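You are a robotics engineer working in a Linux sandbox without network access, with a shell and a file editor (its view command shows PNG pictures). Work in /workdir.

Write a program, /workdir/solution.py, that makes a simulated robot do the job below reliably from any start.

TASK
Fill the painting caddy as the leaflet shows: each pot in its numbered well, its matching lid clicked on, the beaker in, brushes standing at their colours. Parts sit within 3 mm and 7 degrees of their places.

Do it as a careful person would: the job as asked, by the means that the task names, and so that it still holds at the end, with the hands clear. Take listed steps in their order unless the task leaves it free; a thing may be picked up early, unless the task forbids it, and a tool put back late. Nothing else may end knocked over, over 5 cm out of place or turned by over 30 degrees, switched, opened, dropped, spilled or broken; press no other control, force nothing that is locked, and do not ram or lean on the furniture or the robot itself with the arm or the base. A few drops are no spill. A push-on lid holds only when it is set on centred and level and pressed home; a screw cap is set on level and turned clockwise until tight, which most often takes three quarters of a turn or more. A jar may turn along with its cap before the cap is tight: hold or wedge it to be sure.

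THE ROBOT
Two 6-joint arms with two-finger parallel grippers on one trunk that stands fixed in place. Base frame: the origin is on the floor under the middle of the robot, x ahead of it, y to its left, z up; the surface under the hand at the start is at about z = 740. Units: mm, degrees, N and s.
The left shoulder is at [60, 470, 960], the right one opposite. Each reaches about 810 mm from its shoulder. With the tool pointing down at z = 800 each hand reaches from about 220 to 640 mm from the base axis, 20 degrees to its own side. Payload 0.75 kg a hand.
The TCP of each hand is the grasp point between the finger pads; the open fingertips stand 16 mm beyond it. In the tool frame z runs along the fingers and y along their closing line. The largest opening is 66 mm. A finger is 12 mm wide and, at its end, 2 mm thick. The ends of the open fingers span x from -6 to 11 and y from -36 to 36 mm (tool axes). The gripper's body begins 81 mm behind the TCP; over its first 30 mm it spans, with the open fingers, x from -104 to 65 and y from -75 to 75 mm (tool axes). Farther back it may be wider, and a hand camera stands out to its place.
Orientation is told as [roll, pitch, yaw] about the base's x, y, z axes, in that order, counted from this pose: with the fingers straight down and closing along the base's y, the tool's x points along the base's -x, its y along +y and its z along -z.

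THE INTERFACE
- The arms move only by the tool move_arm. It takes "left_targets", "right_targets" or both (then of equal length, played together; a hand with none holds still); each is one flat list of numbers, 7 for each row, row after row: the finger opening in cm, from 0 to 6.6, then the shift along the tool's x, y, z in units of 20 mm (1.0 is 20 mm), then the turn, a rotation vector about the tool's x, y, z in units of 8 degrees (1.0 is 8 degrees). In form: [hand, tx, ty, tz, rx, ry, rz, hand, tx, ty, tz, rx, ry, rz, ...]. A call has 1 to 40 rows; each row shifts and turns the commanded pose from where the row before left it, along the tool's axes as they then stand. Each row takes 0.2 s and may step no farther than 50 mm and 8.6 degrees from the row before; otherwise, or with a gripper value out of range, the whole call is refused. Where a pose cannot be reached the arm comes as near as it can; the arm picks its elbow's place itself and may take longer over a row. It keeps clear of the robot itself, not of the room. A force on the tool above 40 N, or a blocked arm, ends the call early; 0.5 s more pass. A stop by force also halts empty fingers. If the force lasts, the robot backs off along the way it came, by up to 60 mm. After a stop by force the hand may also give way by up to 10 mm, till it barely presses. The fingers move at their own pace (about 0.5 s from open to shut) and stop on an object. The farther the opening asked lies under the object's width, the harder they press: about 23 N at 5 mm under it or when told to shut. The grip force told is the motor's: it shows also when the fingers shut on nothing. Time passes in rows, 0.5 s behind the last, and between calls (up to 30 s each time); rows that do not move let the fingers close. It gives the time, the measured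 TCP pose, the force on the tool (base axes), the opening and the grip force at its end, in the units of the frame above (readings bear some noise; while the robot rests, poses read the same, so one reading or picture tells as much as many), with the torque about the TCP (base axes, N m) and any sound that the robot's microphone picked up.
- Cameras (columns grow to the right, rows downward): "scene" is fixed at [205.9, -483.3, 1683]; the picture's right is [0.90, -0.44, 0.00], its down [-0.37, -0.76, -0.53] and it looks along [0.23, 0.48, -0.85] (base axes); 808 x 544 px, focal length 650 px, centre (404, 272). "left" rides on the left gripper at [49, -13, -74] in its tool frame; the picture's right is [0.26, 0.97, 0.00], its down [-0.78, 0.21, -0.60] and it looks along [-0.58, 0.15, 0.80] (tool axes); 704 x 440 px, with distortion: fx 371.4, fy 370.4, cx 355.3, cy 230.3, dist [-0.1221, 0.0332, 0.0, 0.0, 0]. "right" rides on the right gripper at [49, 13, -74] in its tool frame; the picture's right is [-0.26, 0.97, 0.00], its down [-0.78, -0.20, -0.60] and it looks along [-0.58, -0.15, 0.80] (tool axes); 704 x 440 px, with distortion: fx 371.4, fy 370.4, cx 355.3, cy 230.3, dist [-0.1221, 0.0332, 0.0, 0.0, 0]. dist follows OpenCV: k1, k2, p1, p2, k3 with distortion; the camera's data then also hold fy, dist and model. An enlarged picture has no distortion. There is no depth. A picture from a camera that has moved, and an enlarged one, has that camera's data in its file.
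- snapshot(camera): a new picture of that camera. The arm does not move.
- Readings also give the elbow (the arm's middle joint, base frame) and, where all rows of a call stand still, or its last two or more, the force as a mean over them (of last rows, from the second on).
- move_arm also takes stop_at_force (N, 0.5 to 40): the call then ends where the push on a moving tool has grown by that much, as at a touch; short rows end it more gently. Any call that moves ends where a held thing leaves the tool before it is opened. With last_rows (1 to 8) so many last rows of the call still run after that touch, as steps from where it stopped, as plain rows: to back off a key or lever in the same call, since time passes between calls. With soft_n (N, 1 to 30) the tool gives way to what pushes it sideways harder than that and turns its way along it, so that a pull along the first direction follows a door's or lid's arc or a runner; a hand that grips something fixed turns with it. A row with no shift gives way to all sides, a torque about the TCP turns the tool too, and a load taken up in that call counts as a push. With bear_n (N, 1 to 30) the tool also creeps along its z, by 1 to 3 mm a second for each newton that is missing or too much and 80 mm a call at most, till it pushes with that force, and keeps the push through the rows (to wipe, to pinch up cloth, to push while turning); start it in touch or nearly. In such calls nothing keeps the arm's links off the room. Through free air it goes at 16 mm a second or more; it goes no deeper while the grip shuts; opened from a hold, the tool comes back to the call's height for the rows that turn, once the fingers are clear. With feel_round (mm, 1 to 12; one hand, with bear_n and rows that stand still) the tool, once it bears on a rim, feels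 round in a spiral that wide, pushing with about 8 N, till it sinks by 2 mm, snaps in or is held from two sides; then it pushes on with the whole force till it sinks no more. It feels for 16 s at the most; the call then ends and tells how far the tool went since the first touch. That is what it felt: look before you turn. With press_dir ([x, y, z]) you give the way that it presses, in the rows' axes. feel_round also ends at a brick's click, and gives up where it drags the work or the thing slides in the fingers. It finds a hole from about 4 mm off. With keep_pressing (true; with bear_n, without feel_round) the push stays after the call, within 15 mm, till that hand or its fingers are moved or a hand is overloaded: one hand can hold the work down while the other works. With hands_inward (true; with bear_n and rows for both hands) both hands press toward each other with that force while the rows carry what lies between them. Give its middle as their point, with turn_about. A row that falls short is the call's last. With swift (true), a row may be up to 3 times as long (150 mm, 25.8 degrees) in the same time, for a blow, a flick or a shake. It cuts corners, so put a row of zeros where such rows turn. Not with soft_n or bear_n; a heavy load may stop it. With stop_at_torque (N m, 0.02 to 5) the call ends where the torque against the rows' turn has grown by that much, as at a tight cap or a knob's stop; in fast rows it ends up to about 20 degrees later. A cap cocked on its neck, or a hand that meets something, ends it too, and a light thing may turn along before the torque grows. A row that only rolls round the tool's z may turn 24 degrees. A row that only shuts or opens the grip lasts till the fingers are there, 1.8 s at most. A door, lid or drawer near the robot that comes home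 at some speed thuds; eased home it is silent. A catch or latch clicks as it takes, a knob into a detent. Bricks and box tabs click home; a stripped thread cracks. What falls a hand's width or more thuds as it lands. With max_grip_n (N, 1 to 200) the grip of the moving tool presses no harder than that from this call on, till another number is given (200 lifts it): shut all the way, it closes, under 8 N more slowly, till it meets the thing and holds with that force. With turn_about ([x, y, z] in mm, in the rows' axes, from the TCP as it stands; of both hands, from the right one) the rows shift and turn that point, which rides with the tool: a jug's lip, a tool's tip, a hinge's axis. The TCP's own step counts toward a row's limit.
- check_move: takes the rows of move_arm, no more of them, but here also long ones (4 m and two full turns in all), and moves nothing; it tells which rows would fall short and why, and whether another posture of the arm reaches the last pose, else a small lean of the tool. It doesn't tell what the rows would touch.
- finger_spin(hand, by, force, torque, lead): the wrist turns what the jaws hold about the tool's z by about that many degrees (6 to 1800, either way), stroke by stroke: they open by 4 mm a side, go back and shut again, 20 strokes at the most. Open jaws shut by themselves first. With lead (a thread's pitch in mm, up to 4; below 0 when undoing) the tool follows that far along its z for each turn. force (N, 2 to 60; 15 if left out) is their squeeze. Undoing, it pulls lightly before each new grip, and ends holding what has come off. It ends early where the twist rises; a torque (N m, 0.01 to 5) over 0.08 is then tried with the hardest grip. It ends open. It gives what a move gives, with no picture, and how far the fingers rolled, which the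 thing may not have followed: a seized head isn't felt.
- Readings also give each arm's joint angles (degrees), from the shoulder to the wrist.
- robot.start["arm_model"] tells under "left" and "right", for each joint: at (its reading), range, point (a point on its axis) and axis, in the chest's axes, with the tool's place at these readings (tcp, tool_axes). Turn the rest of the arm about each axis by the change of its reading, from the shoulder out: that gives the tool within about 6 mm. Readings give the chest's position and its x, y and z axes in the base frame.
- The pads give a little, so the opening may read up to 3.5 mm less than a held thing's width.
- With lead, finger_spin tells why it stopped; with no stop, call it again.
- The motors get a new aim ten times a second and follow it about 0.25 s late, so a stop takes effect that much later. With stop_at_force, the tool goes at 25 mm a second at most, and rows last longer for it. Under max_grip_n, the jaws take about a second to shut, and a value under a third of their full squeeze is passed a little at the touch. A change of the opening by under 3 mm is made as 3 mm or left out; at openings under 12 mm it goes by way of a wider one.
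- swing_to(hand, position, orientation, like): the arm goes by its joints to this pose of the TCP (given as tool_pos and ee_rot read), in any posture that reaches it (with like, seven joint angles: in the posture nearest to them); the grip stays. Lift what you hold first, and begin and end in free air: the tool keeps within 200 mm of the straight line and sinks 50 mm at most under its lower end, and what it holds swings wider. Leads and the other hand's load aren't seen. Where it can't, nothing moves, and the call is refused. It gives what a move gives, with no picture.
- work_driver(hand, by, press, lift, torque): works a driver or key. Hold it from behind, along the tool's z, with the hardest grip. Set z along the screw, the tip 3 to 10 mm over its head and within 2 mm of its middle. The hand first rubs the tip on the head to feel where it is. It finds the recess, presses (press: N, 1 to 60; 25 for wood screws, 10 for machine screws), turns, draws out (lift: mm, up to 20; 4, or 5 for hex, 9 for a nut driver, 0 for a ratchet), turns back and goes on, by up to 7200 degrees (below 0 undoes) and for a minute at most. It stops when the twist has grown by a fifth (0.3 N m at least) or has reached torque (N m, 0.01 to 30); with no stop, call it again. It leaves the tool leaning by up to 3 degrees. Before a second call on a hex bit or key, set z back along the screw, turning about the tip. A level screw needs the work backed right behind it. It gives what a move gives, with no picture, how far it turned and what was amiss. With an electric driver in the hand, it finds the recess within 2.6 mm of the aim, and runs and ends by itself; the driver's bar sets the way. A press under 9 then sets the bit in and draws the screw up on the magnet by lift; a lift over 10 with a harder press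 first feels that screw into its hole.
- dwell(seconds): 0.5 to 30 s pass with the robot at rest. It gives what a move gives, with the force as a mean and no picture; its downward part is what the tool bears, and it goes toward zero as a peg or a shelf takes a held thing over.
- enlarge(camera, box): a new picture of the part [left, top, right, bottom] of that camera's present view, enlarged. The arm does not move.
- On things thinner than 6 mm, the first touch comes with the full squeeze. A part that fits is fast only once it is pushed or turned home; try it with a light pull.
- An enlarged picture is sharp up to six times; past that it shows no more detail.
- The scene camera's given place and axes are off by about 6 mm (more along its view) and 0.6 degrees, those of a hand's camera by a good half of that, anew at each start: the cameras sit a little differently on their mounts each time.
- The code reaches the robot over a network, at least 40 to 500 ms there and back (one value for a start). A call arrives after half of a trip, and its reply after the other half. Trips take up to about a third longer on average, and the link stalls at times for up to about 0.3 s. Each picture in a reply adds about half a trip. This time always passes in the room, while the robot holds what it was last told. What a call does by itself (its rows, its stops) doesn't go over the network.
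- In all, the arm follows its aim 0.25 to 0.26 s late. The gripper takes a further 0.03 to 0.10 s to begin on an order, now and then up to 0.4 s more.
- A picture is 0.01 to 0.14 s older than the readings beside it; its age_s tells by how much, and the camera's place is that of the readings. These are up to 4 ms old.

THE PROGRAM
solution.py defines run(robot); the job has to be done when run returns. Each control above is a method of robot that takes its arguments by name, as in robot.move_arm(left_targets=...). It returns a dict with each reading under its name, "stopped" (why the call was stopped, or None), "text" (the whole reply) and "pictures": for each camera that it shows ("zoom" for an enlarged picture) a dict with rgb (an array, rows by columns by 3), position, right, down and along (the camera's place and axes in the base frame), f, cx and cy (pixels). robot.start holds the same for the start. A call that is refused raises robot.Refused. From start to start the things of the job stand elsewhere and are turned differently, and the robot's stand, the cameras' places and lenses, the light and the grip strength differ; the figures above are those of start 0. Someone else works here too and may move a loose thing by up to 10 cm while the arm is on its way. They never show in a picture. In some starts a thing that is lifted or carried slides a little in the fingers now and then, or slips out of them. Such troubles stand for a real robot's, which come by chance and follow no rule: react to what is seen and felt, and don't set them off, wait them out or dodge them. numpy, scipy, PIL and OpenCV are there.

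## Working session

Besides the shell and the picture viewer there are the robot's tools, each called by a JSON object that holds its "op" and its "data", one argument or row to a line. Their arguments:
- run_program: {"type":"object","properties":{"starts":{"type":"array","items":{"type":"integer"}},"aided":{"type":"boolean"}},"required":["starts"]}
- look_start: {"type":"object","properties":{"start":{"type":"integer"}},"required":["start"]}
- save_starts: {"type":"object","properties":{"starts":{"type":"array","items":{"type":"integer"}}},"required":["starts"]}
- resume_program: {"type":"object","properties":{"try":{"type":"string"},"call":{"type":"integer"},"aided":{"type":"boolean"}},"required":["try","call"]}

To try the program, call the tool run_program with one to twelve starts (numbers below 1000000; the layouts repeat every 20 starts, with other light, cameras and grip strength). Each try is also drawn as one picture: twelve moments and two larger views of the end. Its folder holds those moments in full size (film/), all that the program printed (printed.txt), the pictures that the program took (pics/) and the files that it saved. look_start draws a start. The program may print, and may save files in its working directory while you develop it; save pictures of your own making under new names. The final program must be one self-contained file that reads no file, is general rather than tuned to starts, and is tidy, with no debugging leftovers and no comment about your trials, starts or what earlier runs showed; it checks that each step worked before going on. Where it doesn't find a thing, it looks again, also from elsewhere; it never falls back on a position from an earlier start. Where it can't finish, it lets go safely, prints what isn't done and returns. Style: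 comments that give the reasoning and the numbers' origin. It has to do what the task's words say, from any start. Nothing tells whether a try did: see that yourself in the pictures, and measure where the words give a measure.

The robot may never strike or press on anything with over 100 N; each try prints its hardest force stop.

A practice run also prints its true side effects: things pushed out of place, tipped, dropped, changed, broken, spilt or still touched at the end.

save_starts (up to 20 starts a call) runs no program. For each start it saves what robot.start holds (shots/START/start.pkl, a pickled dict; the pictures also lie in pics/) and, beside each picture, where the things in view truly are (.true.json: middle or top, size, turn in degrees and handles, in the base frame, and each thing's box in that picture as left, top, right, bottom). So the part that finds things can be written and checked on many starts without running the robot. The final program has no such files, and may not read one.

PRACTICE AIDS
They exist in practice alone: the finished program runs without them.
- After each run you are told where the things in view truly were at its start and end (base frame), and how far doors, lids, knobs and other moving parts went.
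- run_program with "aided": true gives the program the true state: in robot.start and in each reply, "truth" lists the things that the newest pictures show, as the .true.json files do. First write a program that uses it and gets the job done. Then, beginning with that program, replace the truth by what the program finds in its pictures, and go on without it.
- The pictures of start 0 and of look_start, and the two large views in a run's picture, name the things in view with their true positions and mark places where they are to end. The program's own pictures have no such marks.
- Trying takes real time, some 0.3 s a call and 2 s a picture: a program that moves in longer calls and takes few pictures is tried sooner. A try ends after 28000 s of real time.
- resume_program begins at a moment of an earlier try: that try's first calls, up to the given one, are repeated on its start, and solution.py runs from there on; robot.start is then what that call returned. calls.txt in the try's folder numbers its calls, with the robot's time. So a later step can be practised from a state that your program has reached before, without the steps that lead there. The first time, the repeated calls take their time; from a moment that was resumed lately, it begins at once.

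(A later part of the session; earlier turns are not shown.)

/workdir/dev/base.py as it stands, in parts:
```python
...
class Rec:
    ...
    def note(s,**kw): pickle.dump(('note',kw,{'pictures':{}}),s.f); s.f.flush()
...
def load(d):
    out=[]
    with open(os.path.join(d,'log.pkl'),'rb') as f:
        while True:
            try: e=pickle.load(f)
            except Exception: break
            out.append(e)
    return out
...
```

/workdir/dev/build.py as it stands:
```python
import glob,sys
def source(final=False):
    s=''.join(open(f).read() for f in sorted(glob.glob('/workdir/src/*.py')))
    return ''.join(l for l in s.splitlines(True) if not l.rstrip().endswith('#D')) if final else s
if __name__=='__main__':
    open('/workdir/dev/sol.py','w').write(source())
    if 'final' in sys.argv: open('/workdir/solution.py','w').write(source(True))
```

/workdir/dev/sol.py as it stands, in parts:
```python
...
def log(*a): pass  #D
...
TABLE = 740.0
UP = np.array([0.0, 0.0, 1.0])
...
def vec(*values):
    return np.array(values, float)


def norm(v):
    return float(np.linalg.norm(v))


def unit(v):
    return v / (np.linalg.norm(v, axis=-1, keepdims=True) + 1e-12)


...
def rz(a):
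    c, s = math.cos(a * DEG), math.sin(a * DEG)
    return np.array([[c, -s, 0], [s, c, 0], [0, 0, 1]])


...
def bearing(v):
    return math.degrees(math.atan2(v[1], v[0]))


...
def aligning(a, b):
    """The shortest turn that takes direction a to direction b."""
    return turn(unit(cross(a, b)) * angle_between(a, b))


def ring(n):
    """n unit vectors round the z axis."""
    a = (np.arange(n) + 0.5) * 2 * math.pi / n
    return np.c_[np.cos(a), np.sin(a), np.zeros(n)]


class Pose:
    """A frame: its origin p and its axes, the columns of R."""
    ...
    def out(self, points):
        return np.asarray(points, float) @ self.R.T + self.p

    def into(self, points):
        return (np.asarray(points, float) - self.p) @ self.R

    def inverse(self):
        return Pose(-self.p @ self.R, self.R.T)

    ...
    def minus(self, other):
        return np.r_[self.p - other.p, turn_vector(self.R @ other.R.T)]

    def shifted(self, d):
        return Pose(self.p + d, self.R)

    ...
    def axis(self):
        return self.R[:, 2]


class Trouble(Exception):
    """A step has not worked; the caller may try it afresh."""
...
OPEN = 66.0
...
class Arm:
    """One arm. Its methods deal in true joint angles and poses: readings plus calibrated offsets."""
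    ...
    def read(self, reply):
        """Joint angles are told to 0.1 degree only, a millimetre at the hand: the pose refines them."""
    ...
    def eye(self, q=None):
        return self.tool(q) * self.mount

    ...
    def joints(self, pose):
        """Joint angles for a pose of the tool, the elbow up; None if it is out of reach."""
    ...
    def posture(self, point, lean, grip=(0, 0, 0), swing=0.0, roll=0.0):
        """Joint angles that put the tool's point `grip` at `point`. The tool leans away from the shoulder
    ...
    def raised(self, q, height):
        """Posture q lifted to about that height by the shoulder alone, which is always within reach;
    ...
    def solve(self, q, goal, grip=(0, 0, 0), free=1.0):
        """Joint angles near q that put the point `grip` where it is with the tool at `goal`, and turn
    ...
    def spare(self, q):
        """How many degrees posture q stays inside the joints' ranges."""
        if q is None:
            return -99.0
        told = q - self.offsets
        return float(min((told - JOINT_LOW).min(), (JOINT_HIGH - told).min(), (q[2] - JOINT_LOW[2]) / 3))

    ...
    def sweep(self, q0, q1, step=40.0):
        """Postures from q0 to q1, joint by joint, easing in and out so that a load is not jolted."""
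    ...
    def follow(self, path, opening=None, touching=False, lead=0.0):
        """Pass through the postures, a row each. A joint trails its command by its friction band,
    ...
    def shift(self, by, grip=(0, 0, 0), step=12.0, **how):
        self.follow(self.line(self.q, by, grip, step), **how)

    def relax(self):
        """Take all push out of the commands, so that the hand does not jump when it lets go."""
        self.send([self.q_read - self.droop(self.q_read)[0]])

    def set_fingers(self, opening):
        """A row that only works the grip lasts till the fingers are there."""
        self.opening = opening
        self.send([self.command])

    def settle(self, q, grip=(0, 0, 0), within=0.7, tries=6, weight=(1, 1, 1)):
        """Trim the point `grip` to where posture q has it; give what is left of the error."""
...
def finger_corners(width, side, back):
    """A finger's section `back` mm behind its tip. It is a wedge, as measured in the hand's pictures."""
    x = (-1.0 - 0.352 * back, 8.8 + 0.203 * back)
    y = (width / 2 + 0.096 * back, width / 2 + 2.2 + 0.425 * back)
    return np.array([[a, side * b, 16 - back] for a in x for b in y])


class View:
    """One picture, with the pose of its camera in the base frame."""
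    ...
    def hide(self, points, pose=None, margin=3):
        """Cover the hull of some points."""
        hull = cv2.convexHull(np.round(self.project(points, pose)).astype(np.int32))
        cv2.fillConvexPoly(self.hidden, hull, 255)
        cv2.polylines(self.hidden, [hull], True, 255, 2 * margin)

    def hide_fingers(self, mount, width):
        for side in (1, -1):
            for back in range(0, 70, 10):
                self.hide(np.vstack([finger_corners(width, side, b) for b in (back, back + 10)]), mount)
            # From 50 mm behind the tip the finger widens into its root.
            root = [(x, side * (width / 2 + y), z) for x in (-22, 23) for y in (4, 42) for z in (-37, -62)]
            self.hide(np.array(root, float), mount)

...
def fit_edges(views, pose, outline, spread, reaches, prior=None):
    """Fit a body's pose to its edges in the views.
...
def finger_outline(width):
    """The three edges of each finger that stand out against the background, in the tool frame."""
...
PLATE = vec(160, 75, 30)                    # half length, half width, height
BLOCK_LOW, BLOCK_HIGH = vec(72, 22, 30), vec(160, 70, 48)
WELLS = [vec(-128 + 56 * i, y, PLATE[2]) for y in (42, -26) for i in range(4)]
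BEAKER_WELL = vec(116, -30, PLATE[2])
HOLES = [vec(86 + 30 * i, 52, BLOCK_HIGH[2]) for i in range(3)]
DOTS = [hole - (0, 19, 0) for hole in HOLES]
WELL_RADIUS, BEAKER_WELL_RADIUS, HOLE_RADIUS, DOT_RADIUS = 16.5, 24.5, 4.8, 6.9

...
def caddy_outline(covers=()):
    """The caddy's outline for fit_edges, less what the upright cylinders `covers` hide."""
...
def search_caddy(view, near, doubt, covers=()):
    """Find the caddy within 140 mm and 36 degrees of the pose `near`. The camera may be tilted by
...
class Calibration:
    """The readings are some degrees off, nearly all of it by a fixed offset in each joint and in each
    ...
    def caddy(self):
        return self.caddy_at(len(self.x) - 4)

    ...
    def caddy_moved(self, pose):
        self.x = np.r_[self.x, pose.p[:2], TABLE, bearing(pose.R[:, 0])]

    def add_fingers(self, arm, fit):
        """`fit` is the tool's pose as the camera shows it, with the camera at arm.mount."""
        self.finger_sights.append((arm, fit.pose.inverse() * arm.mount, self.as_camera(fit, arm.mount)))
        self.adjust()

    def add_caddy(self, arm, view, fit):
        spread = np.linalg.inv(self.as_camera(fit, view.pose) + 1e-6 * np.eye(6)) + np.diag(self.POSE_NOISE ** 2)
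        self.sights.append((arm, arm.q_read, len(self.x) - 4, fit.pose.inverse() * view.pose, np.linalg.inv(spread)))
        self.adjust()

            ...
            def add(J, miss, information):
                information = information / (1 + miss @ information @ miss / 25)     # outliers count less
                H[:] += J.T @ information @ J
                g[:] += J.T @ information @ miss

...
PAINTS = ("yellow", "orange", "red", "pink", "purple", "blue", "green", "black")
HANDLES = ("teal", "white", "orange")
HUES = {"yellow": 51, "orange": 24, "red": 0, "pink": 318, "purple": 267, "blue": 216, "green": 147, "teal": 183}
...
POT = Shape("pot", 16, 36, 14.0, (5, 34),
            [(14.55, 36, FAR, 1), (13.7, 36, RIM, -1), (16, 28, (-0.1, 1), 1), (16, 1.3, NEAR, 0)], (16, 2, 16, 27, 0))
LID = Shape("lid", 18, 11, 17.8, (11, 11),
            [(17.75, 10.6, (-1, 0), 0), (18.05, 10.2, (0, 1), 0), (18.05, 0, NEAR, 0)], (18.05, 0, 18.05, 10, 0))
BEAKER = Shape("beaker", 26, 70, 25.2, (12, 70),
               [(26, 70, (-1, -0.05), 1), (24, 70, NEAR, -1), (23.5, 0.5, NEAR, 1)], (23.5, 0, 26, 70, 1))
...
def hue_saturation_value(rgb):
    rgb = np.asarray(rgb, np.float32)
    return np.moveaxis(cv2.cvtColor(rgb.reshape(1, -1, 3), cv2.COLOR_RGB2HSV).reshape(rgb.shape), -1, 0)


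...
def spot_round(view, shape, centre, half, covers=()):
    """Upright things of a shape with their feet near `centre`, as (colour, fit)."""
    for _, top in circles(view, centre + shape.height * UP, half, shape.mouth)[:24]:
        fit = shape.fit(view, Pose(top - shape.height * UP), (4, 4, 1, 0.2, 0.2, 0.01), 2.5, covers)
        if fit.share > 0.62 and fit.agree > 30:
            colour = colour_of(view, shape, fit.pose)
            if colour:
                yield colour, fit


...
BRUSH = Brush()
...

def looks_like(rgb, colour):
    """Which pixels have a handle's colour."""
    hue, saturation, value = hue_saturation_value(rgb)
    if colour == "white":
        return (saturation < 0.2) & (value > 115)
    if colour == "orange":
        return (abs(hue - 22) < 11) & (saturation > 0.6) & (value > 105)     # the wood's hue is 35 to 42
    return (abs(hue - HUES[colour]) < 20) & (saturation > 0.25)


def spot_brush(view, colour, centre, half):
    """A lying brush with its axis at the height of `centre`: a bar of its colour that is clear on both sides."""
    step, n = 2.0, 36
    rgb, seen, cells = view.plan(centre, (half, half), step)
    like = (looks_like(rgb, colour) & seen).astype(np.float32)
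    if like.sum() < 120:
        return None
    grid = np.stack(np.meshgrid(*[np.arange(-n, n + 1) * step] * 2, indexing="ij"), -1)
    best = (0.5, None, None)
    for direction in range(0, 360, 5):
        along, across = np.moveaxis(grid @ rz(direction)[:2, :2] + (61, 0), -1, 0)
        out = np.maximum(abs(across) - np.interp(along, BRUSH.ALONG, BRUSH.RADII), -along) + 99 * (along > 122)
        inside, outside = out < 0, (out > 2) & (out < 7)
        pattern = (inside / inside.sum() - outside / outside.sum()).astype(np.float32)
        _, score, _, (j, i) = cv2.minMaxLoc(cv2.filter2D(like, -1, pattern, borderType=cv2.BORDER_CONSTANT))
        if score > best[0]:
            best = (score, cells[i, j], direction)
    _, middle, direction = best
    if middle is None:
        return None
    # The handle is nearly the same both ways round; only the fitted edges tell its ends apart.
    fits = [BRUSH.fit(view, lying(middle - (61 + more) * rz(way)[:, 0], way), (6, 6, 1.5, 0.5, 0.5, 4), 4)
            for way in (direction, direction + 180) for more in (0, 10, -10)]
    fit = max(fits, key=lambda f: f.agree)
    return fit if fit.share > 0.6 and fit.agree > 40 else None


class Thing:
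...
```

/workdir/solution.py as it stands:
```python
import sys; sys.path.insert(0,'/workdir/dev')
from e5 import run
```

```bash
cd /workdir/src; python3 - <<'EOF'
s=open('50_things.py').read()
s=s.replace("if fit.share > 0.62 and fit.agree > 30:","if fit.share > (0.8 if shape is LID else 0.62) and fit.agree > 36:")
a=s.index("def looks_like"); b=s.index("def spot_brush")
s=s[:a]+'''def looks_like(rgb, seen, colour):
    """Which cells of a plan have a handle's colour."""
    hue, saturation, value = hue_saturation_value(rgb)
    if colour == "white":
        return seen & (saturation < 0.2) & (value > 115)
    if colour == "orange":
        # In warm light the wood comes close: the handle is the redder of the two.
        wood = hue[seen & (hue > 20) & (hue < 55) & (saturation > 0.3)]
        return seen & (hue > 10) & (hue < np.median(np.r_[wood, 36]) - 5) & (saturation > 0.6) & (value > 105)
    return seen & (abs(hue - HUES[colour]) < 20) & (saturation > 0.25)


'''+s[b:]
s=s.replace("like = (looks_like(rgb, colour) & seen).astype(np.float32)","like = looks_like(rgb, seen, colour).astype(np.float32)")
s=s.replace("return fit if fit.share > 0.6 and fit.agree > 40 else None","return fit if fit.share > 0.84 and fit.agree > 55 else None")
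open('50_things.py','w').write(s)
EOF
cat > 60_room.py <<'EOF'


# ---------------------------------------------------------------- keeping clear

def hand_points(arm, opening):
    """Points on the outside of the hand, in the tool frame; the first 32 are on the slim part of the fingers."""
    points = [finger_corners(opening, side, back) for back in (0, 9, 19, 30, 40, 50) for side in (1, -1)]
    points.append([(x, side * (opening / 2 + y), z) for x in (-22, 23) for y in (6, 42) for z in (-37, -62)
                   for side in (1, -1)])
    points.append([(x, y, -81) for x in (-25, 25) for y in range(-75, 76, 15)])                    # the rail
    points.append([(x, 13 * arm.sign + y, z) for x, z in ((42, -62), (57, -69), (66, -82), (55, -110))
                   for y in (-10, 0, 10)])                                                         # the camera
    points.append([(x, y, z) for x in (-45, -65, -85, -104) for y in (-22, 0, 22) for z in (-81, -111)])  # a box
    points.append([(x, y, z) for x in (-35, 35) for y in (-35, 0, 35) for z in (-140, -200)])      # the wrist
    return np.vstack(points).astype(float)


def body_points(shape):
    if shape is BRUSH:
        return np.vstack([ring(4) * np.interp(s, BRUSH.ALONG, BRUSH.RADII) + s * UP for s in range(0, 161, 10)])
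    return np.vstack([ring(12) * shape.radius + z * UP for z in (0, shape.height)] + [vec(0, 0, 0)])


class Room:
    """What stands on the table, as upright cylinders (foot, radius, height) and boxes (frame, low, high)."""

    def __init__(self, cylinders, boxes):
        self.cylinders, self.boxes = cylinders, boxes

    def gap(self, points, table=True):
        """How far the nearest of the points is from anything; below 0 it is inside."""
        gap = points[:, 2].min() - TABLE if table else 999.0
        for foot, radius, height in self.cylinders:
            d = points - foot
            gap = min(gap, np.maximum(np.hypot(d[:, 0], d[:, 1]) - radius, d[:, 2] - height).min())
        for frame, low, high in self.boxes:
            d = frame.into(points)
            gap = min(gap, np.maximum((low - d)[:, :2].max(1), (d - high).max(1)).min())
        return float(gap)

    def gap_along(self, arm, path, points):
        """The least gap of points that ride with the tool along a path of postures."""
        path = path[:1] + [a + (b - a) * t for a, b in zip(path, path[1:]) for t in (1 / 3, 2 / 3, 1)]
        return self.gap(np.vstack([arm.tool(q).out(points) for q in path]))


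def caddy_boxes(caddy):
    return [(caddy, -PLATE, PLATE), (caddy, BLOCK_LOW, BLOCK_HIGH)]
EOF
cat > 70_cell.py <<'EOF'


# ---------------------------------------------------------------- looking and moving about

RACK_HEIGHT = 16.0          # of a brush's axis over the table


class Cell:
    """The robot and what it knows of the table."""

    def __init__(self, robot):
        self.robot = robot
        self.left, self.right = self.arms = [Arm(robot, "left"), Arm(robot, "right")]
        self.calibration = Calibration(self.arms)
        self.caddy = None
        self.rack = []
        self.parked = set()
        self.pots = [Thing(POT, paint, well - WELL_DEPTH * UP) for paint, well in zip(PAINTS, WELLS)]
        self.lids = [Thing(LID, pot.colour, pot.place + 28 * UP) for pot in self.pots]      # on the pot's shoulder
        self.beaker = Thing(BEAKER, "white", BEAKER_WELL - WELL_DEPTH * UP)
        self.brushes = [Thing(BRUSH, colour, hole - HOLE_DEPTH * UP) for colour, hole in zip(HANDLES, HOLES)]
        self.things = self.pots + self.lids + [self.beaker] + self.brushes                  # the leaflet's order

    # ---- what is where

    def cylinders(self, without=()):
        standing = []
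        for thing in self.things:
            if thing in without or any(arm.held is thing for arm in self.arms):
                continue
            if thing.placed:
                standing.append((self.caddy.out(thing.place), thing.shape.radius, thing.shape.height))
            elif thing.pose and thing.shape is not BRUSH:
                standing.append((thing.pose.p, thing.shape.radius, thing.shape.height))
        return standing

    def room(self, without=(), rack=True):
        boxes = (caddy_boxes(self.caddy) if self.caddy else []) + (self.rack if rack else [])
        for brush in self.brushes:
            if brush.pose and not brush.placed and brush not in without and self.right.held is not brush:
                frame = Pose(brush.pose.p, rz(bearing(brush.pose.axis)))
                boxes.append((frame, vec(0, -7, 0), vec(160, 7, 7)))
        return Room(self.cylinders(without), boxes)

    # ---- moving

    def travel(self, arm, goal, opening=None, step=40.0, beside=False):
        """Go to a posture, as high over things as need be. The other arm makes room unless it works `beside`."""
        other = self.arms[arm is self.left]
        if not beside and other not in self.parked:
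            self.park(other)
        self.parked.discard(arm)
        points = hand_points(arm, arm.width if arm.held else OPEN)
        if arm.held:
            points = np.vstack([points, arm.hold.out(body_points(arm.held.shape))])
        room, best = self.room(), (-math.inf, None)
        enough = min(14, room.gap_along(arm, [arm.q], points) - 1, room.gap_along(arm, [goal], points) - 1)
        for height in (0, 800, 820, 840, 860, 885, 910, 950, 1000, 1050):
            stops = [arm.q, arm.raised(arm.q, height), arm.raised(goal, height), goal]
            if any(q is None for q in stops):
                continue
            legs = [arm.sweep(a, b, step) if abs(a - b).max() > 0.01 else [] for a, b in zip(stops, stops[1:])]
            gap = room.gap_along(arm, stops[1:2] + legs[1], points)
            if gap > best[0]:
                best = (gap, legs[0] + legs[1] + legs[2])
            if gap >= (14 if norm(arm.tool(goal).p - arm.tool().p) > 60 else enough):
                break
        if best[1]:
            arm.follow(best[1], opening)

    def park(self, arm):
        """Above the arm's own corner of the table, out of the other one's way."""
        if arm not in self.parked:
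            self.travel(arm, arm.posture(vec(330, -430 * arm.sign, 960), 10), beside=True)
            self.parked.add(arm)

    # ---- looking

    def look(self, arm):
        view = View(self.robot.snapshot(camera=arm.side)["pictures"][arm.side], arm.eye())
        view.hide_fingers(arm.mount, arm.width)
        mark(self, arm)  #D
        return view

    def look_at(self, arm, point, distance, lean=0, roll=0, beside=False):
        """A picture with `point` just above the gap between the fingertips."""
        ray = arm.mount.out(unit(vec(0, -0.25, 1)) * distance)
        for lean in range(lean, 75, 3):
            q = arm.posture(point, lean, ray, roll=roll)
            if arm.spare(q) > 2 and arm.tool(q).p[2] > TABLE + 105:
                self.travel(arm, q, None if arm.held else OPEN, beside=beside)
                return self.look(arm)
        raise Trouble("no view of that place is within reach")

    def find_caddy(self, view, near, doubt):
        """Fit the caddy where it is expected, else search for it; None if it is not in the picture."""
        covers = self.cylinders()
        fit = fit_edges([view], near, caddy_outline(covers), (10, 10, 10, 3, 3, 3), (14, 10, 6, 4, 3, 2))
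        if fit.share < 0.75:
            fit = search_caddy(view, near, doubt, [cover for cover in covers if cover[0][2] < TABLE + 5])
        log("caddy", fit.agree, fit.visible, fit.pose.minus(near))  #D
        return fit if fit.share > 0.65 and fit.agree > 100 else None

    def calibrate(self):
        """Each camera looks at its own fingers, and then at the caddy with every joint in a new place."""
        for arm in self.arms:
            self.park(arm)
        for arm in self.arms:
            for _ in range(3):
                view = View(self.robot.snapshot(camera=arm.side)["pictures"][arm.side], arm.mount)
                fit = fit_edges([view], Pose(), finger_outline(arm.width), (4, 4, 4, 0.2, 0.2, 0.2), (40, 30, 20, 10, 5, 3))
                log("fingers", fit.agree, fit.visible)  #D
                if fit.share > 0.8:
                    self.calibration.add_fingers(arm, fit)
                    break
                self.look_at(arm, vec(450, -300 * arm.sign, TABLE), 300)
            if not self.caddy:
                self.discover_caddy(arm)
            sights = 0
            for lean, roll, distance in ((5, 0, 380), (-5, 0, 260), (35, -70, 330), (45, 140, 330), (30, 0, 230)):
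                view = self.look_at(arm, self.caddy.out((40 * arm.sign, 0, PLATE[2])), distance, lean, roll * arm.sign)
                fit = self.find_caddy(view, self.caddy, 4)
                if fit:
                    self.calibration.add_caddy(arm, view, fit)
                    self.caddy = self.calibration.caddy
                    sights += 1
            if sights < 3:
                raise Trouble(f"the {arm.side} camera has not seen the caddy well enough")
        log(self.calibration.x)  #D

    def discover_caddy(self, arm):
        """Search the middle of the table, and then to either side of it."""
        for x, y in ((560, 60), (560, 220), (560, -100), (430, 60)):
            near = Pose((x, y, TABLE), rz(-90))
            view = self.look_at(arm, near.out((-40, 0, PLATE[2])), 400, 15)
            fit = self.find_caddy(view, near, 4)
            if fit:
                self.calibration.caddy_moved(fit.pose)
                self.calibration.add_caddy(arm, view, fit)
                self.caddy = self.calibration.caddy
                return
        raise Trouble("the caddy is not to be seen")

    def refind_caddy(self, arm, near):
        """Measure the caddy's place afresh, after it has been moved."""
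        for lean, distance in ((10, 330), (30, 400), (0, 420)):
            view = self.look_at(arm, near.out((20 * arm.sign, 0, PLATE[2])), distance, lean)
            fit = self.find_caddy(view, near, 0)
            if fit:
                self.calibration.caddy_moved(fit.pose)
                self.calibration.add_caddy(arm, view, fit)
                self.caddy = self.calibration.caddy
                return
        raise Trouble("the caddy is not to be seen")

    def notice(self, view, things, centre, half):
        """Note where those of the things are that the picture shows near `centre`; give them."""
        sights = []
        for shape in {thing.shape for thing in things} - {BRUSH}:
            for colour, fit in spot_round(view, shape, centre, half):
                sights += [(thing, fit) for thing in things if (thing.shape, thing.colour) == (shape, colour)]
        for brush in (thing for thing in things if thing.shape is BRUSH):
            fit = spot_brush(view, brush.colour, centre + (brush.pose.p[2] - TABLE if brush.pose else RACK_HEIGHT) * UP, half)
            sights += [(brush, fit)] if fit else []
        noticed = []
        for thing, fit in sorted(sights, key=lambda sight: -sight[1].share):
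            top = fit.pose.out((0, 0, 0 if thing.shape is BRUSH else thing.shape.height))
            sight = view.pose.p - top
            over_plate = self.caddy.into(top + sight * max(0, TABLE + PLATE[2] - top[2]) / sight[2])
            # A well is a circle too, and at a shallow angle so is many a thing.
            if thing in noticed or (abs(over_plate[:2]) < PLATE[:2]).all() or unit(sight)[2] < 0.42:
                continue
            if norm(sight) < thing.seen_from or norm(fit.pose.p - thing.pose.p) > 12:
                log("  seen", thing, fit.pose.p, fit.agree, fit.visible, round(norm(sight)), "" if not thing.pose else fit.pose.p - thing.pose.p)  #D
                thing.pose, thing.seen_from = fit.pose, norm(sight)
            noticed.append(thing)
        return noticed

    def loose(self):
        return [thing for thing in self.things if not thing.placed and all(arm.held is not thing for arm in self.arms)]

    def survey(self, wanted=None):
        """Look over the table: from a few places, and from more while a wanted thing is missing."""
        usual = [(self.left, p) for p in ((390, 470), (600, 470), (610, 280), (400, 240))] + \
                [(self.right, p) for p in ((400, -60), (610, -140), (590, -350), (380, -330))]
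        more = [(self.right, p) for p in ((480, -230), (470, -470), (700, -250), (320, -180), (520, -40))] + \
               [(self.left, p) for p in ((500, 360), (490, 570), (700, 380), (650, 150), (320, 350), (350, 80))]
        for n, (arm, (x, y)) in enumerate(usual + more):
            missing = [thing for thing in wanted or self.loose() if not thing.pose]
            if not missing and (wanted or n >= len(usual)):
                break
            view = self.look_at(arm, vec(x, y, TABLE), 370, -5)
            self.notice(view, self.loose(), vec(x + 50, y, TABLE), 270)
        if not self.rack:
            # The rack reaches 22 mm to either side of each brush, from 12 to 133 mm along it.
            self.rack = [(Pose(brush.pose.p, rz(bearing(brush.pose.axis))), vec(10, -24, 0), vec(135, 24, 3))
                         for brush in self.brushes if brush.pose]
EOF
cat > 80_job.py <<'EOF'


# ---------------------------------------------------------------- the job

# How high over a thing's foot the fingertips take it: a lid just clear of the table, a pot by the part
# that stays above its well, the beaker near its rim.
GRIP_HEIGHT = {LID: 3.0, POT: 20.5, BEAKER: 52.0}
SWINGS = (0, 15, -15, 30, -30, 45, -45, 65, -65, 90, -90)
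HOVER = 62.0        # back along the fingers, from where the camera sees the whole of a thing


def fingertip(lean):
    """The point of the fingertips' edge that should be beside an upright thing's axis. The fingers touch
    with their tips, and a leaning one with its lower corner."""
    return vec(3.9 + 3.8 * np.clip(lean / 30, -1, 1), 0, 16)


def opening_for(shape):
    return min(OPEN, 2 * shape.radius + 18)


class Job(Cell):

    # ---- choosing a grip

    def approach(self, arm, shape, foot, lean, room, spare=1.5):
        """The posture in which the hand is round a thing at `foot`, turned so as to be clear of the rest."""
        points, best = hand_points(arm, opening_for(shape)), (2.0, None)
        for swing in SWINGS:
            q = arm.posture(foot + GRIP_HEIGHT[shape] * UP, lean, fingertip(lean), swing)
            if arm.spare(q) < spare or (swing and abs(q[4]) < 8):
                continue
            tool = arm.tool(q)
            gap = room.gap(np.vstack([tool.out(points - (0, 0, back)) for back in (0, 12, 25, 40)]), table=False)
            gap = min(gap, tool.out(points[48:])[:, 2].min() - TABLE)
            if gap > 7:
                return q
            if gap > best[0]:
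                best = (gap, q)
        return best[1]

    def plan(self, arm, thing, foot, spare=1.5):
        """The least lean with which the arm can both take a thing and stand it at `foot`: a thing stays
        upright only if the lean is the same. Gives the lean and both postures, or None."""
        room = self.room([thing] + [pot for pot in self.pots if pot.placed and pot.colour == thing.colour])
        for margin in (2.5, 0):
            for lean in range(12, 56, 2):
                there = self.approach(arm, thing.shape, foot, lean, room, spare + margin)
                here = None if there is None else self.approach(arm, thing.shape, thing.pose.p, lean, room, 0.7 + margin)
                if here is not None:
                    return lean, here, there
        return None

    def plan_relay(self, thing, foot=None, caddy=None):
        """A free spot, and the arm to put the thing there, from where the left arm can take it to `foot`."""
        room = self.room([thing])
        room.boxes += caddy_boxes(caddy) if caddy else []
        spots = [vec(x, y, TABLE) for x in range(320, 600, 20) for y in range(-200, 561, 20)]
        spots = [spot for spot in spots if norm(spot - thing.pose.p) > 30
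                 and room.gap(spot + body_points(thing.shape), table=False) > 24]
        best = vec(400, np.clip(thing.pose.p[1], 0, 500), TABLE)
        for spot in sorted(spots, key=lambda spot: norm(spot - best))[:40]:
            moved = Thing(thing.shape, thing.colour, thing.place)
            moved.pose = Pose(spot)
            for arm in sorted(self.arms, key=lambda arm: norm(arm.shoulder - thing.pose.p)):
                plan = self.plan(arm, thing, spot)
                if plan and (foot is None or self.plan(self.left, moved, foot, SPARE[thing.shape])):
                    return arm, spot, plan
        raise Trouble(f"the {thing} is out of reach or hemmed in")

    # ---- taking and putting down

    def hover(self, arm, thing, q):
        """Look at a thing from just behind posture q; tell whether it is still about there."""
        was, tool = thing.pose, arm.tool(q)
        hover = arm.joints(tool.shifted(-(HOVER + 0.5 * thing.shape.height - 10) * tool.axis))
        self.travel(arm, hover, opening_for(thing.shape))
        view = self.look(arm)
        thing.seen_from = math.inf
        if not self.notice(view, [thing], was.p * (1, 1, 0) + TABLE * UP, 90 if thing.shape is BRUSH else 60):
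            thing.pose = None
            self.find(thing, was.p)
            return False
        return norm(thing.pose.p - was.p) < 12

    def find(self, thing, near=None):
        """Look for a thing round where it was, and then all over the table."""
        if near is not None:
            arm, near = min(self.arms, key=lambda arm: norm(arm.shoulder - near)), near * (1, 1, 0) + TABLE * UP
            for distance, lean in ((330, 0), (400, 20)):
                if not thing.pose:
                    self.notice(self.look_at(arm, near, distance, lean), self.loose(), near, 220)
        if not thing.pose:
            self.survey([thing])
        if not thing.pose:
            raise Trouble(f"the {thing} is not to be seen")

    def take(self, arm, thing, q, grip):
        """From the hover, slide the open fingers round the thing, shut them and lift it."""
        goal = arm.tool(q)
        before = goal.shifted(-14 * goal.axis + 3 * UP)
        arm.follow(arm.sweep(arm.q, arm.solve(q, before, grip, free=0.3), 16))
        arm.follow(arm.sweep(arm.q, q, 8), touching=True)
        miss = arm.settle(q, grip, within=1.3, tries=3)
        if norm(miss) > 3.5:
            raise Trouble(f"the fingers do not get round the {thing}")
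        hold = arm.tool().inverse() * thing.pose
        arm.relax()
        arm.set_fingers(0)
        log("  took", thing, miss, arm.width)  #D
        if abs(arm.width - (2 * thing.shape.radius - 1.5)) > 3.5:
            raise Trouble(f"the fingers have not closed on the {thing}")
        # The fingers have pushed it to their middle.
        arm.held, arm.hold = thing, hold.shifted((0, -hold.out(hold.into(grip) * (0, 0, 1))[1], 0))
        arm.shift(20 * UP, grip, 6)

    def see_hold(self, arm, view):
        """Measure how the thing lies in the fingers, for it may have slid."""
        thing, tool = arm.held, arm.tool()
        middle = 0.7 * thing.shape.height * UP
        best = None
        for off, down in ((3, 0), (6, 0), (4, 6), (4, 12)):
            fit = thing.shape.fit(view, (tool * arm.hold).shifted(-down * UP), (3, 3, 3, 4, 4, 0.01), off)
            best = fit if not best or fit.share > best.share else best
            if best.share > 0.75:
                break
        hold = tool.inverse() * best.pose
        log("  hold", best.agree, best.visible, best.pose.out(middle) - (tool * arm.hold).out(middle), best.pose.axis, arm.width)  #D
        if best.share < 0.55:
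            raise Trouble(f"the {thing} is not in the fingers as it should be")
        arm.hold = hold
        view.hide(best.pose.out(body_points(thing.shape)), margin=6)

    def upright_at(self, arm, q, foot):
        """The posture near q in which the held thing stands upright with its foot at `foot`."""
        tool = arm.tool(q)
        R = aligning((tool * arm.hold).axis, UP) @ tool.R
        return arm.solve(q, Pose(foot - R @ arm.hold.p, R), arm.hold.p, free=0.05)

    def foot(self, arm):
        return arm.tool().out(arm.hold.p)

    def push_down(self, arm, q, force):
        """Go to posture q, where the thing should rest, and push it down. Gives how far it is above there."""
        start = arm.q
        n = max(1, math.ceil(norm(arm.tool(q).p - arm.tool().p) / 3))
        arm.follow([start + (q - start) * (i + 1) / n for i in range(n)], touching=True,
                   lead=arm.lead(q, -force * UP, arm.hold.p))
        miss = self.foot(arm) - arm.tool(q).out(arm.hold.p)
        log("  pushed", force, miss, arm.force, arm.width, arm.clicked)  #D
        return miss[2]

    def let_go(self, arm, back=55.0):
        thing = arm.held
        arm.relax()
        thing.pose, thing.seen_from = Pose(self.foot(arm)), math.inf
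        arm.set_fingers(min(OPEN, arm.width + 13))
        arm.held = None
        arm.shift(4 * UP - back * arm.tool().axis, step=14)

    def set_down(self, arm, q, spot):
        """Stand the held thing on the table."""
        self.travel(arm, self.upright_at(arm, q, spot + 18 * UP), step=32)
        self.see_hold(arm, self.look(arm))
        arm.follow(arm.sweep(arm.q, self.upright_at(arm, q, spot + 4 * UP), 8))
        self.push_down(arm, self.upright_at(arm, q, spot), 1.5)
        self.let_go(arm)
        return

    def relay(self, thing, foot=None, caddy=None):
        """Move a thing to a free spot."""
        for _ in range(3):
            arm, spot, (lean, here, there) = self.plan_relay(thing, foot, caddy)
            log("relay", thing, arm.side, spot, lean)  #D
            if self.hover(arm, thing, here):
                lean, here, there = self.plan(arm, thing, spot) or (lean, None, there)
                if here is not None:
                    self.take(arm, thing, here, fingertip(lean))
                    return self.set_down(arm, there, spot)
        raise Trouble(f"the {thing} does not stay where it is seen")

    def fetch(self, thing):
        """Get a round thing into the left hand, leaning as its place requires; gives the posture there."""
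        arm, seen = self.left, False
        for _ in range(6):
            foot = self.caddy.out(thing.place)
            plan = self.plan(arm, thing, foot, SPARE[thing.shape])
            if not plan:
                self.relay(thing, foot)
                seen = False
            elif seen:
                lean, here, there = plan
                log("fetch", thing, lean, here, there)  #D
                self.take(arm, thing, here, fingertip(lean))
                return there
            else:
                seen = self.hover(arm, thing, plan[1])
        raise Trouble(f"the {thing} does not stay where it is seen")

    # ---- into the caddy

    def see_place(self, view, thing):
        """Where a thing's foot belongs, as this very picture shows it: that is free of the arm's errors."""
        expected = self.caddy.out(thing.place)
        if thing.shape is LID:
            pot = self.pots[self.lids.index(thing)]
            fit = POT.fit(view, Pose(self.caddy.out(pot.place)), (2, 2, 0.7, 0.3, 0.3, 0.01), 3,
                          self.cylinders([pot]), WELL_DEPTH + 1)
            place, good = fit.pose.out(thing.place - pot.place), fit.agree > 15
        else:
            fit = fit_edges([view], self.caddy, caddy_outline(self.cylinders()), (2, 2, 1, 0.3, 0.3, 0.4), (10, 7, 5, 3, 2))
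            place, good = fit.pose.out(thing.place), fit.agree > 25
        log("  place", fit.agree, fit.visible, place - expected)  #D
        return place if good and fit.share > 0.55 and norm(place - expected) < 4 else None

    def put_in(self, thing, q):
        """Bring the held thing over its place, line it up by sight and push it home."""
        arm = self.left
        depth = 8 if thing.shape is LID else WELL_DEPTH         # from the first touch to home
        for attempt in range(4):
            above = self.caddy.out(thing.place) + (depth + (32 if thing.shape is LID else 24)) * UP
            self.travel(arm, self.upright_at(arm, q, above), step=32)
            view = self.look(arm)
            self.see_hold(arm, view)
            place = self.see_place(view, thing)
            if place is None:
                self.refind_caddy(arm, self.caddy)
                continue
            ready = self.upright_at(arm, q, place + (depth + 3) * UP)
            arm.follow(arm.sweep(arm.q, ready, 10))
            miss = arm.settle(ready, arm.hold.p, within=0.7, tries=8, weight=(1, 1, 0.5))
            log("  ready", miss)  #D
            arm.clicked = False
            home = self.upright_at(arm, ready, place)
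            if thing.shape is LID:
                for force in (2, 6, 10, 14, 18, 22, 26):
                    above = self.push_down(arm, home, force)
                    if arm.clicked:
                        break
                self.look(arm)  #D
                return self.let_go(arm)
            elif self.push_down(arm, self.upright_at(arm, ready, place + 7 * UP), 1) < 3.5 and self.push_down(arm, home, 3) < 3:
                return self.let_go(arm)
            arm.shift(12 * UP, arm.hold.p, 4)
        raise Trouble(f"the {thing} does not go in")

    def check(self, arm, thing):
        """Whether the picture from here shows the thing upright in its place."""
        view = self.look(arm)
        sunk = 0 if thing.shape is LID else WELL_DEPTH + 1
        expected = Pose(self.caddy.out(thing.place))
        fit = thing.shape.fit(view, expected, (3, 3, 3, 4, 4, 0.01), 3, self.cylinders([thing]), sunk)
        log("  check", thing, fit.agree, fit.visible, fit.pose.minus(expected))  #D
        return fit.share > 0.55

    def fit_in(self, thing):
        q = self.fetch(thing)
        self.put_in(thing, q)
        thing.placed = self.check(self.left, thing)


SPARE = {POT: 2.0, BEAKER: 2.0, LID: 5.5}
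EOF
python3 - <<'EOF'
s=open('/workdir/src/40_caddy.py').read()
s=s.replace("WELL_RADIUS, BEAKER","WELL_DEPTH, HOLE_DEPTH = 14.0, 30.0        # as felt\nWELL_RADIUS, BEAKER",1)
open('/workdir/src/40_caddy.py','w').write(s)
EOF
cd ../dev; python3 build.py; cat > dbg.py <<'EOF'
"""wraps the solution for practice runs: log file, recorder, state dumps"""
import sol,base,pickle,time,traceback,numpy as np
np.set_printoptions(precision=2,suppress=True,linewidth=200)
def wrap(robot):
    robot=base.Rec(robot); F=open('log.txt','w'); t0=time.process_time()
    sol.log=lambda *a: print('[%d]'%robot.n,*a,file=F,flush=True)
    def mark(job,arm,**k):
        import sys
        f=sys._getframe(2); tag=f.f_code.co_name if f.f_code.co_name!='look_at' else f.f_back.f_code.co_name
        robot.note(tag='%d %s'%(robot.n,tag),side=arm.side,eye=arm.eye(),tool=arm.tool(),mount=arm.mount,width=arm.width,caddy=job.caddy,hold=arm.hold if arm.held else None,**k)
    sol.mark=mark
    return robot
def dump(job,name):
    r=job.robot; job.robot=None
    for a in job.arms: a.robot=None
    pickle.dump((r.n,job),open(name+'.job','wb')); job.robot=r
    for a in job.arms: a.robot=r
    sol.log('DUMP',name)
def restore(path,robot):
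    n,job=pickle.load(open(path,'rb')); job.robot=robot
    for a in job.arms: a.robot=robot
    g={s.name:s for s in(sol.POT,sol.LID,sol.BEAKER,sol.BRUSH)}
    for t in job.things: t.shape=g[t.shape.name]
    return job
EOF
cat > e6.py <<'EOF'
import dbg,sol,traceback
def run(robot):
    robot=dbg.wrap(robot); J=sol.Job(robot)
    try:
        J.calibrate(); J.survey(); dbg.dump(J,'survey')
        sol.log('missing',[str(t) for t in J.things if not t.pose])
        for t in (J.pots[0],J.pots[4],J.lids[0],J.lids[4]):
            J.fit_in(t); dbg.dump(J,str(t).replace(' ','_'))
        J.park(J.left)
    except Exception: sol.log(traceback.format_exc())
EOF
sed -i 's/e5/e6/' ../solution.py
```

```text
(no output)
```

{"op": "run_program", "data": {
  "starts": [0,4]
}}

```text
start 0: the program ran to its end; ended at 320 s after 150 calls; force stops 0; side effects: none; picture: runs/009_start0/film.png
truly, at the start (base frame, mm): painting caddy middle [569.0, 119.0, 764.0], turned -90.0 degrees; yellow paint pot middle [617.0, 434.0, 758.0], turned -98.0 degrees; orange paint pot middle [412.0, 464.0, 758.0], turned -72.0 degrees; red paint pot middle [606.0, 523.0, 758.0], turned -56.0 degrees; pink paint pot middle [392.0, 295.0, 758.0], turned -135.0 degrees; purple paint pot middle [503.0, 530.0, 758.0], turned -95.0 degrees; blue paint pot middle [529.0, 384.0, 758.0], turned -33.0 degrees; green paint pot middle [448.0, 395.0, 758.0], turned -84.0 degrees; black paint pot middle [558.0, 326.0, 758.0], turned -92.0 degrees; rinse beaker middle [701.0, 379.0, 775.0], turned -99.0 degrees; teal class brush middle [624.0, -332.0, 756.0], turned -96.0 degrees; white class brush middle [620.0, -376.0, 756.0], turned -96.0 degrees; orange class brush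 middle [629.0, -287.0, 756.0], turned -96.0 degrees; yellow pot lid middle [525.0, -202.0, 745.0], turned -80.0 degrees; orange pot lid middle [655.0, -87.0, 745.0], turned -73.0 degrees; red pot lid middle [432.0, -4.0, 745.0], turned -113.0 degrees
truly, at the end (base frame, mm): painting caddy middle [569.0, 119.0, 764.0], turned -90.0 degrees; yellow paint pot middle [611.0, 247.0, 774.0], turned -132.0 degrees; orange paint pot middle [412.0, 464.0, 758.0], turned -72.0 degrees; red paint pot middle [606.0, 523.0, 758.0], turned -56.0 degrees; pink paint pot middle [392.0, 295.0, 758.0], turned -135.0 degrees; purple paint pot middle [543.0, 247.0, 774.0], turned -128.0 degrees; blue paint pot middle [529.0, 384.0, 758.0], turned -33.0 degrees; green paint pot middle [448.0, 395.0, 758.0], turned -84.0 degrees; black paint pot middle [558.0, 326.0, 758.0], turned -92.0 degrees; rinse beaker middle [701.0, 379.0, 775.0], turned -99.0 degrees; teal class brush middle [624.0, -332.0, 756.0], turned -96.0 degrees; white class brush middle [620.0, -376.0, 756.0], turned -96.0 degrees; orange class brush middle [629.0, -287.0, 756.0], turned -96.0 degrees; yellow pot lid middle [364.0, 2.0, 745.0], turned -52.0 degrees; orange pot lid middle [655.0, -87.0, 745.0], turned -73.0 degrees; red pot lid middle [432.0, -4.0, 745.0], turned -113.0 degrees

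start 4: the program ran to its end; ended at 364 s after 194 calls; force stops 0; side effects: none; picture: runs/009_start4/film.png
truly, at the start (base frame, mm): painting caddy middle [570.0, 86.0, 764.0], turned -96.0 degrees; yellow paint pot middle [572.0, 396.0, 758.0], turned -100.0 degrees; orange paint pot middle [410.0, 386.0, 758.0], turned -128.0 degrees; red paint pot middle [412.0, 455.0, 758.0], turned -28.0 degrees; pink paint pot middle [395.0, 271.0, 758.0], turned -107.0 degrees; purple paint pot middle [402.0, 522.0, 758.0], turned -120.0 degrees; blue paint pot middle [471.0, 456.0, 758.0], turned -54.0 degrees; green paint pot middle [484.0, 336.0, 758.0], turned -142.0 degrees; black paint pot middle [557.0, 311.0, 758.0], turned -81.0 degrees; rinse beaker middle [666.0, 397.0, 775.0], turned -67.0 degrees; teal class brush middle [575.0, -321.0, 756.0], turned -72.0 degrees; white class brush middle [589.0, -363.0, 756.0], turned -72.0 degrees; orange class brush middle [561.0, -278.0, 756.0], turned -72.0 degrees; yellow pot lid middle [515.0, -183.0, 745.0], turned -97.0 degrees; orange pot lid middle [650.0, -124.0, 745.0], turned -98.0 degrees; red pot lid middle [344.0, -28.0, 745.0], turned -77.0 degrees
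truly, at the end (base frame, mm): painting caddy middle [570.0, 86.0, 764.0], turned -96.0 degrees; yellow paint pot middle [627.0, 208.0, 774.0], turned -115.0 degrees; orange paint pot middle [410.0, 386.0, 758.0], turned -128.0 degrees; red paint pot middle [412.0, 455.0, 758.0], turned -28.0 degrees; pink paint pot middle [395.0, 271.0, 758.0], turned -107.0 degrees; purple paint pot middle [559.0, 215.0, 774.0], turned -156.0 degrees; blue paint pot middle [471.0, 456.0, 758.0], turned -54.0 degrees; green paint pot middle [484.0, 336.0, 758.0], turned -142.0 degrees; black paint pot middle [557.0, 311.0, 758.0], turned -81.0 degrees; rinse beaker middle [666.0, 397.0, 775.0], turned -67.0 degrees; teal class brush middle [575.0, -321.0, 756.0], turned -72.0 degrees; white class brush middle [589.0, -363.0, 756.0], turned -72.0 degrees; orange class brush middle [561.0, -278.0, 756.0], turned -72.0 degrees; yellow pot lid middle [610.0, 216.0, 787.0], turned -31.0 degrees; orange pot lid middle [650.0, -124.0, 745.0], turned -98.0 degrees; red pot lid middle [344.0, -28.0, 745.0], turned -77.0 degrees
```

```bash
cd /workdir; ls; ls runs; wc -l src/*.py dev/*.py; cat dev/e6.py; cat dev/dbg.py; cat dev/build.py
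```

```text
dev
pics
runs
shots
solution.py
src
start0
tmp
002_start0
003_start0
004_start0
004_start1
004_start4
005_start2
005_start3
006_start0
006_start1
007_start0
007_start4
008_start22
008_start23
008_start25
008_start26
008_start27
008_start29
008_start30
008_start31
008_start33
008_start39
009_start0
009_start4
   113 src/10_geometry.py
   276 src/20_arm.py
   155 src/30_camera.py
   183 src/40_caddy.py
   232 src/50_things.py
    48 src/60_room.py
   197 src/70_cell.py
   262 src/80_job.py
    18 dev/a1.py
    19 dev/a10.py
    19 dev/a2.py
    31 dev/a3.py
    17 dev/a4.py
    53 dev/a5.py
    18 dev/a6.py
    60 dev/a7.py
    21 dev/a8.py
    54 dev/a9.py
    63 dev/base.py
     7 dev/build.py
    18 dev/cam.py
    24 dev/dbg.py
    28 dev/e1.py
    25 dev/e2.py
    61 dev/e3.py
    39 dev/e4.py
    28 dev/e5.py
    10 dev/e6.py
    83 dev/fit0.py
    22 dev/kin.py
     9 dev/mont.py
    13 dev/show.py
  1466 dev/sol.py
    28 dev/t1.py
    22 dev/t2.py
    20 dev/t3.py
    28 dev/t4.py
    20 dev/t5.py
    48 dev/xp.py
  3838 total
import dbg,sol,traceback
def run(robot):
    robot=dbg.wrap(robot); J=sol.Job(robot)
    try:
        J.calibrate(); J.survey(); dbg.dump(J,'survey')
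        sol.log('missing',[str(t) for t in J.things if not t.pose])
        for t in (J.pots[0],J.pots[4],J.lids[0],J.lids[4]):
            J.fit_in(t); dbg.dump(J,str(t).replace(' ','_'))
        J.park(J.left)
    except Exception: sol.log(traceback.format_exc())
"""wraps the solution for practice runs: log file, recorder, state dumps"""
import sol,base,pickle,time,traceback,numpy as np
np.set_printoptions(precision=2,suppress=True,linewidth=200)
def wrap(robot):
    robot=base.Rec(robot); F=open('log.txt','w'); t0=time.process_time()
    sol.log=lambda *a: print('[%d]'%robot.n,*a,file=F,flush=True)
    def mark(job,arm,**k):
        import sys
        f=sys._getframe(2); tag=f.f_code.co_name if f.f_code.co_name!='look_at' else f.f_back.f_code.co_name
        robot.note(tag='%d %s'%(robot.n,tag),side=arm.side,eye=arm.eye(),tool=arm.tool(),mount=arm.mount,width=arm.width,caddy=job.caddy,hold=arm.hold if arm.held else None,**k)
    sol.mark=mark
    return robot
def dump(job,name):
    r=job.robot; job.robot=None
    for a in job.arms: a.robot=None
    pickle.dump((r.n,job),open(name+'.job','wb')); job.robot=r
    for a in job.arms: a.robot=r
    sol.log('DUMP',name)
def restore(path,robot):
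    n,job=pickle.load(open(path,'rb')); job.robot=robot
    for a in job.arms: a.robot=robot
    g={s.name:s for s in(sol.POT,sol.LID,sol.BEAKER,sol.BRUSH)}
    for t in job.things: t.shape=g[t.shape.name]
    return job
import glob,sys
def source(final=False):
    s=''.join(open(f).read() for f in sorted(glob.glob('/workdir/src/*.py')))
    return ''.join(l for l in s.splitlines(True) if not l.rstrip().endswith('#D')) if final else s
if __name__=='__main__':
    open('/workdir/dev/sol.py','w').write(source())
    if 'final' in sys.argv: open('/workdir/solution.py','w').write(source(True))
```

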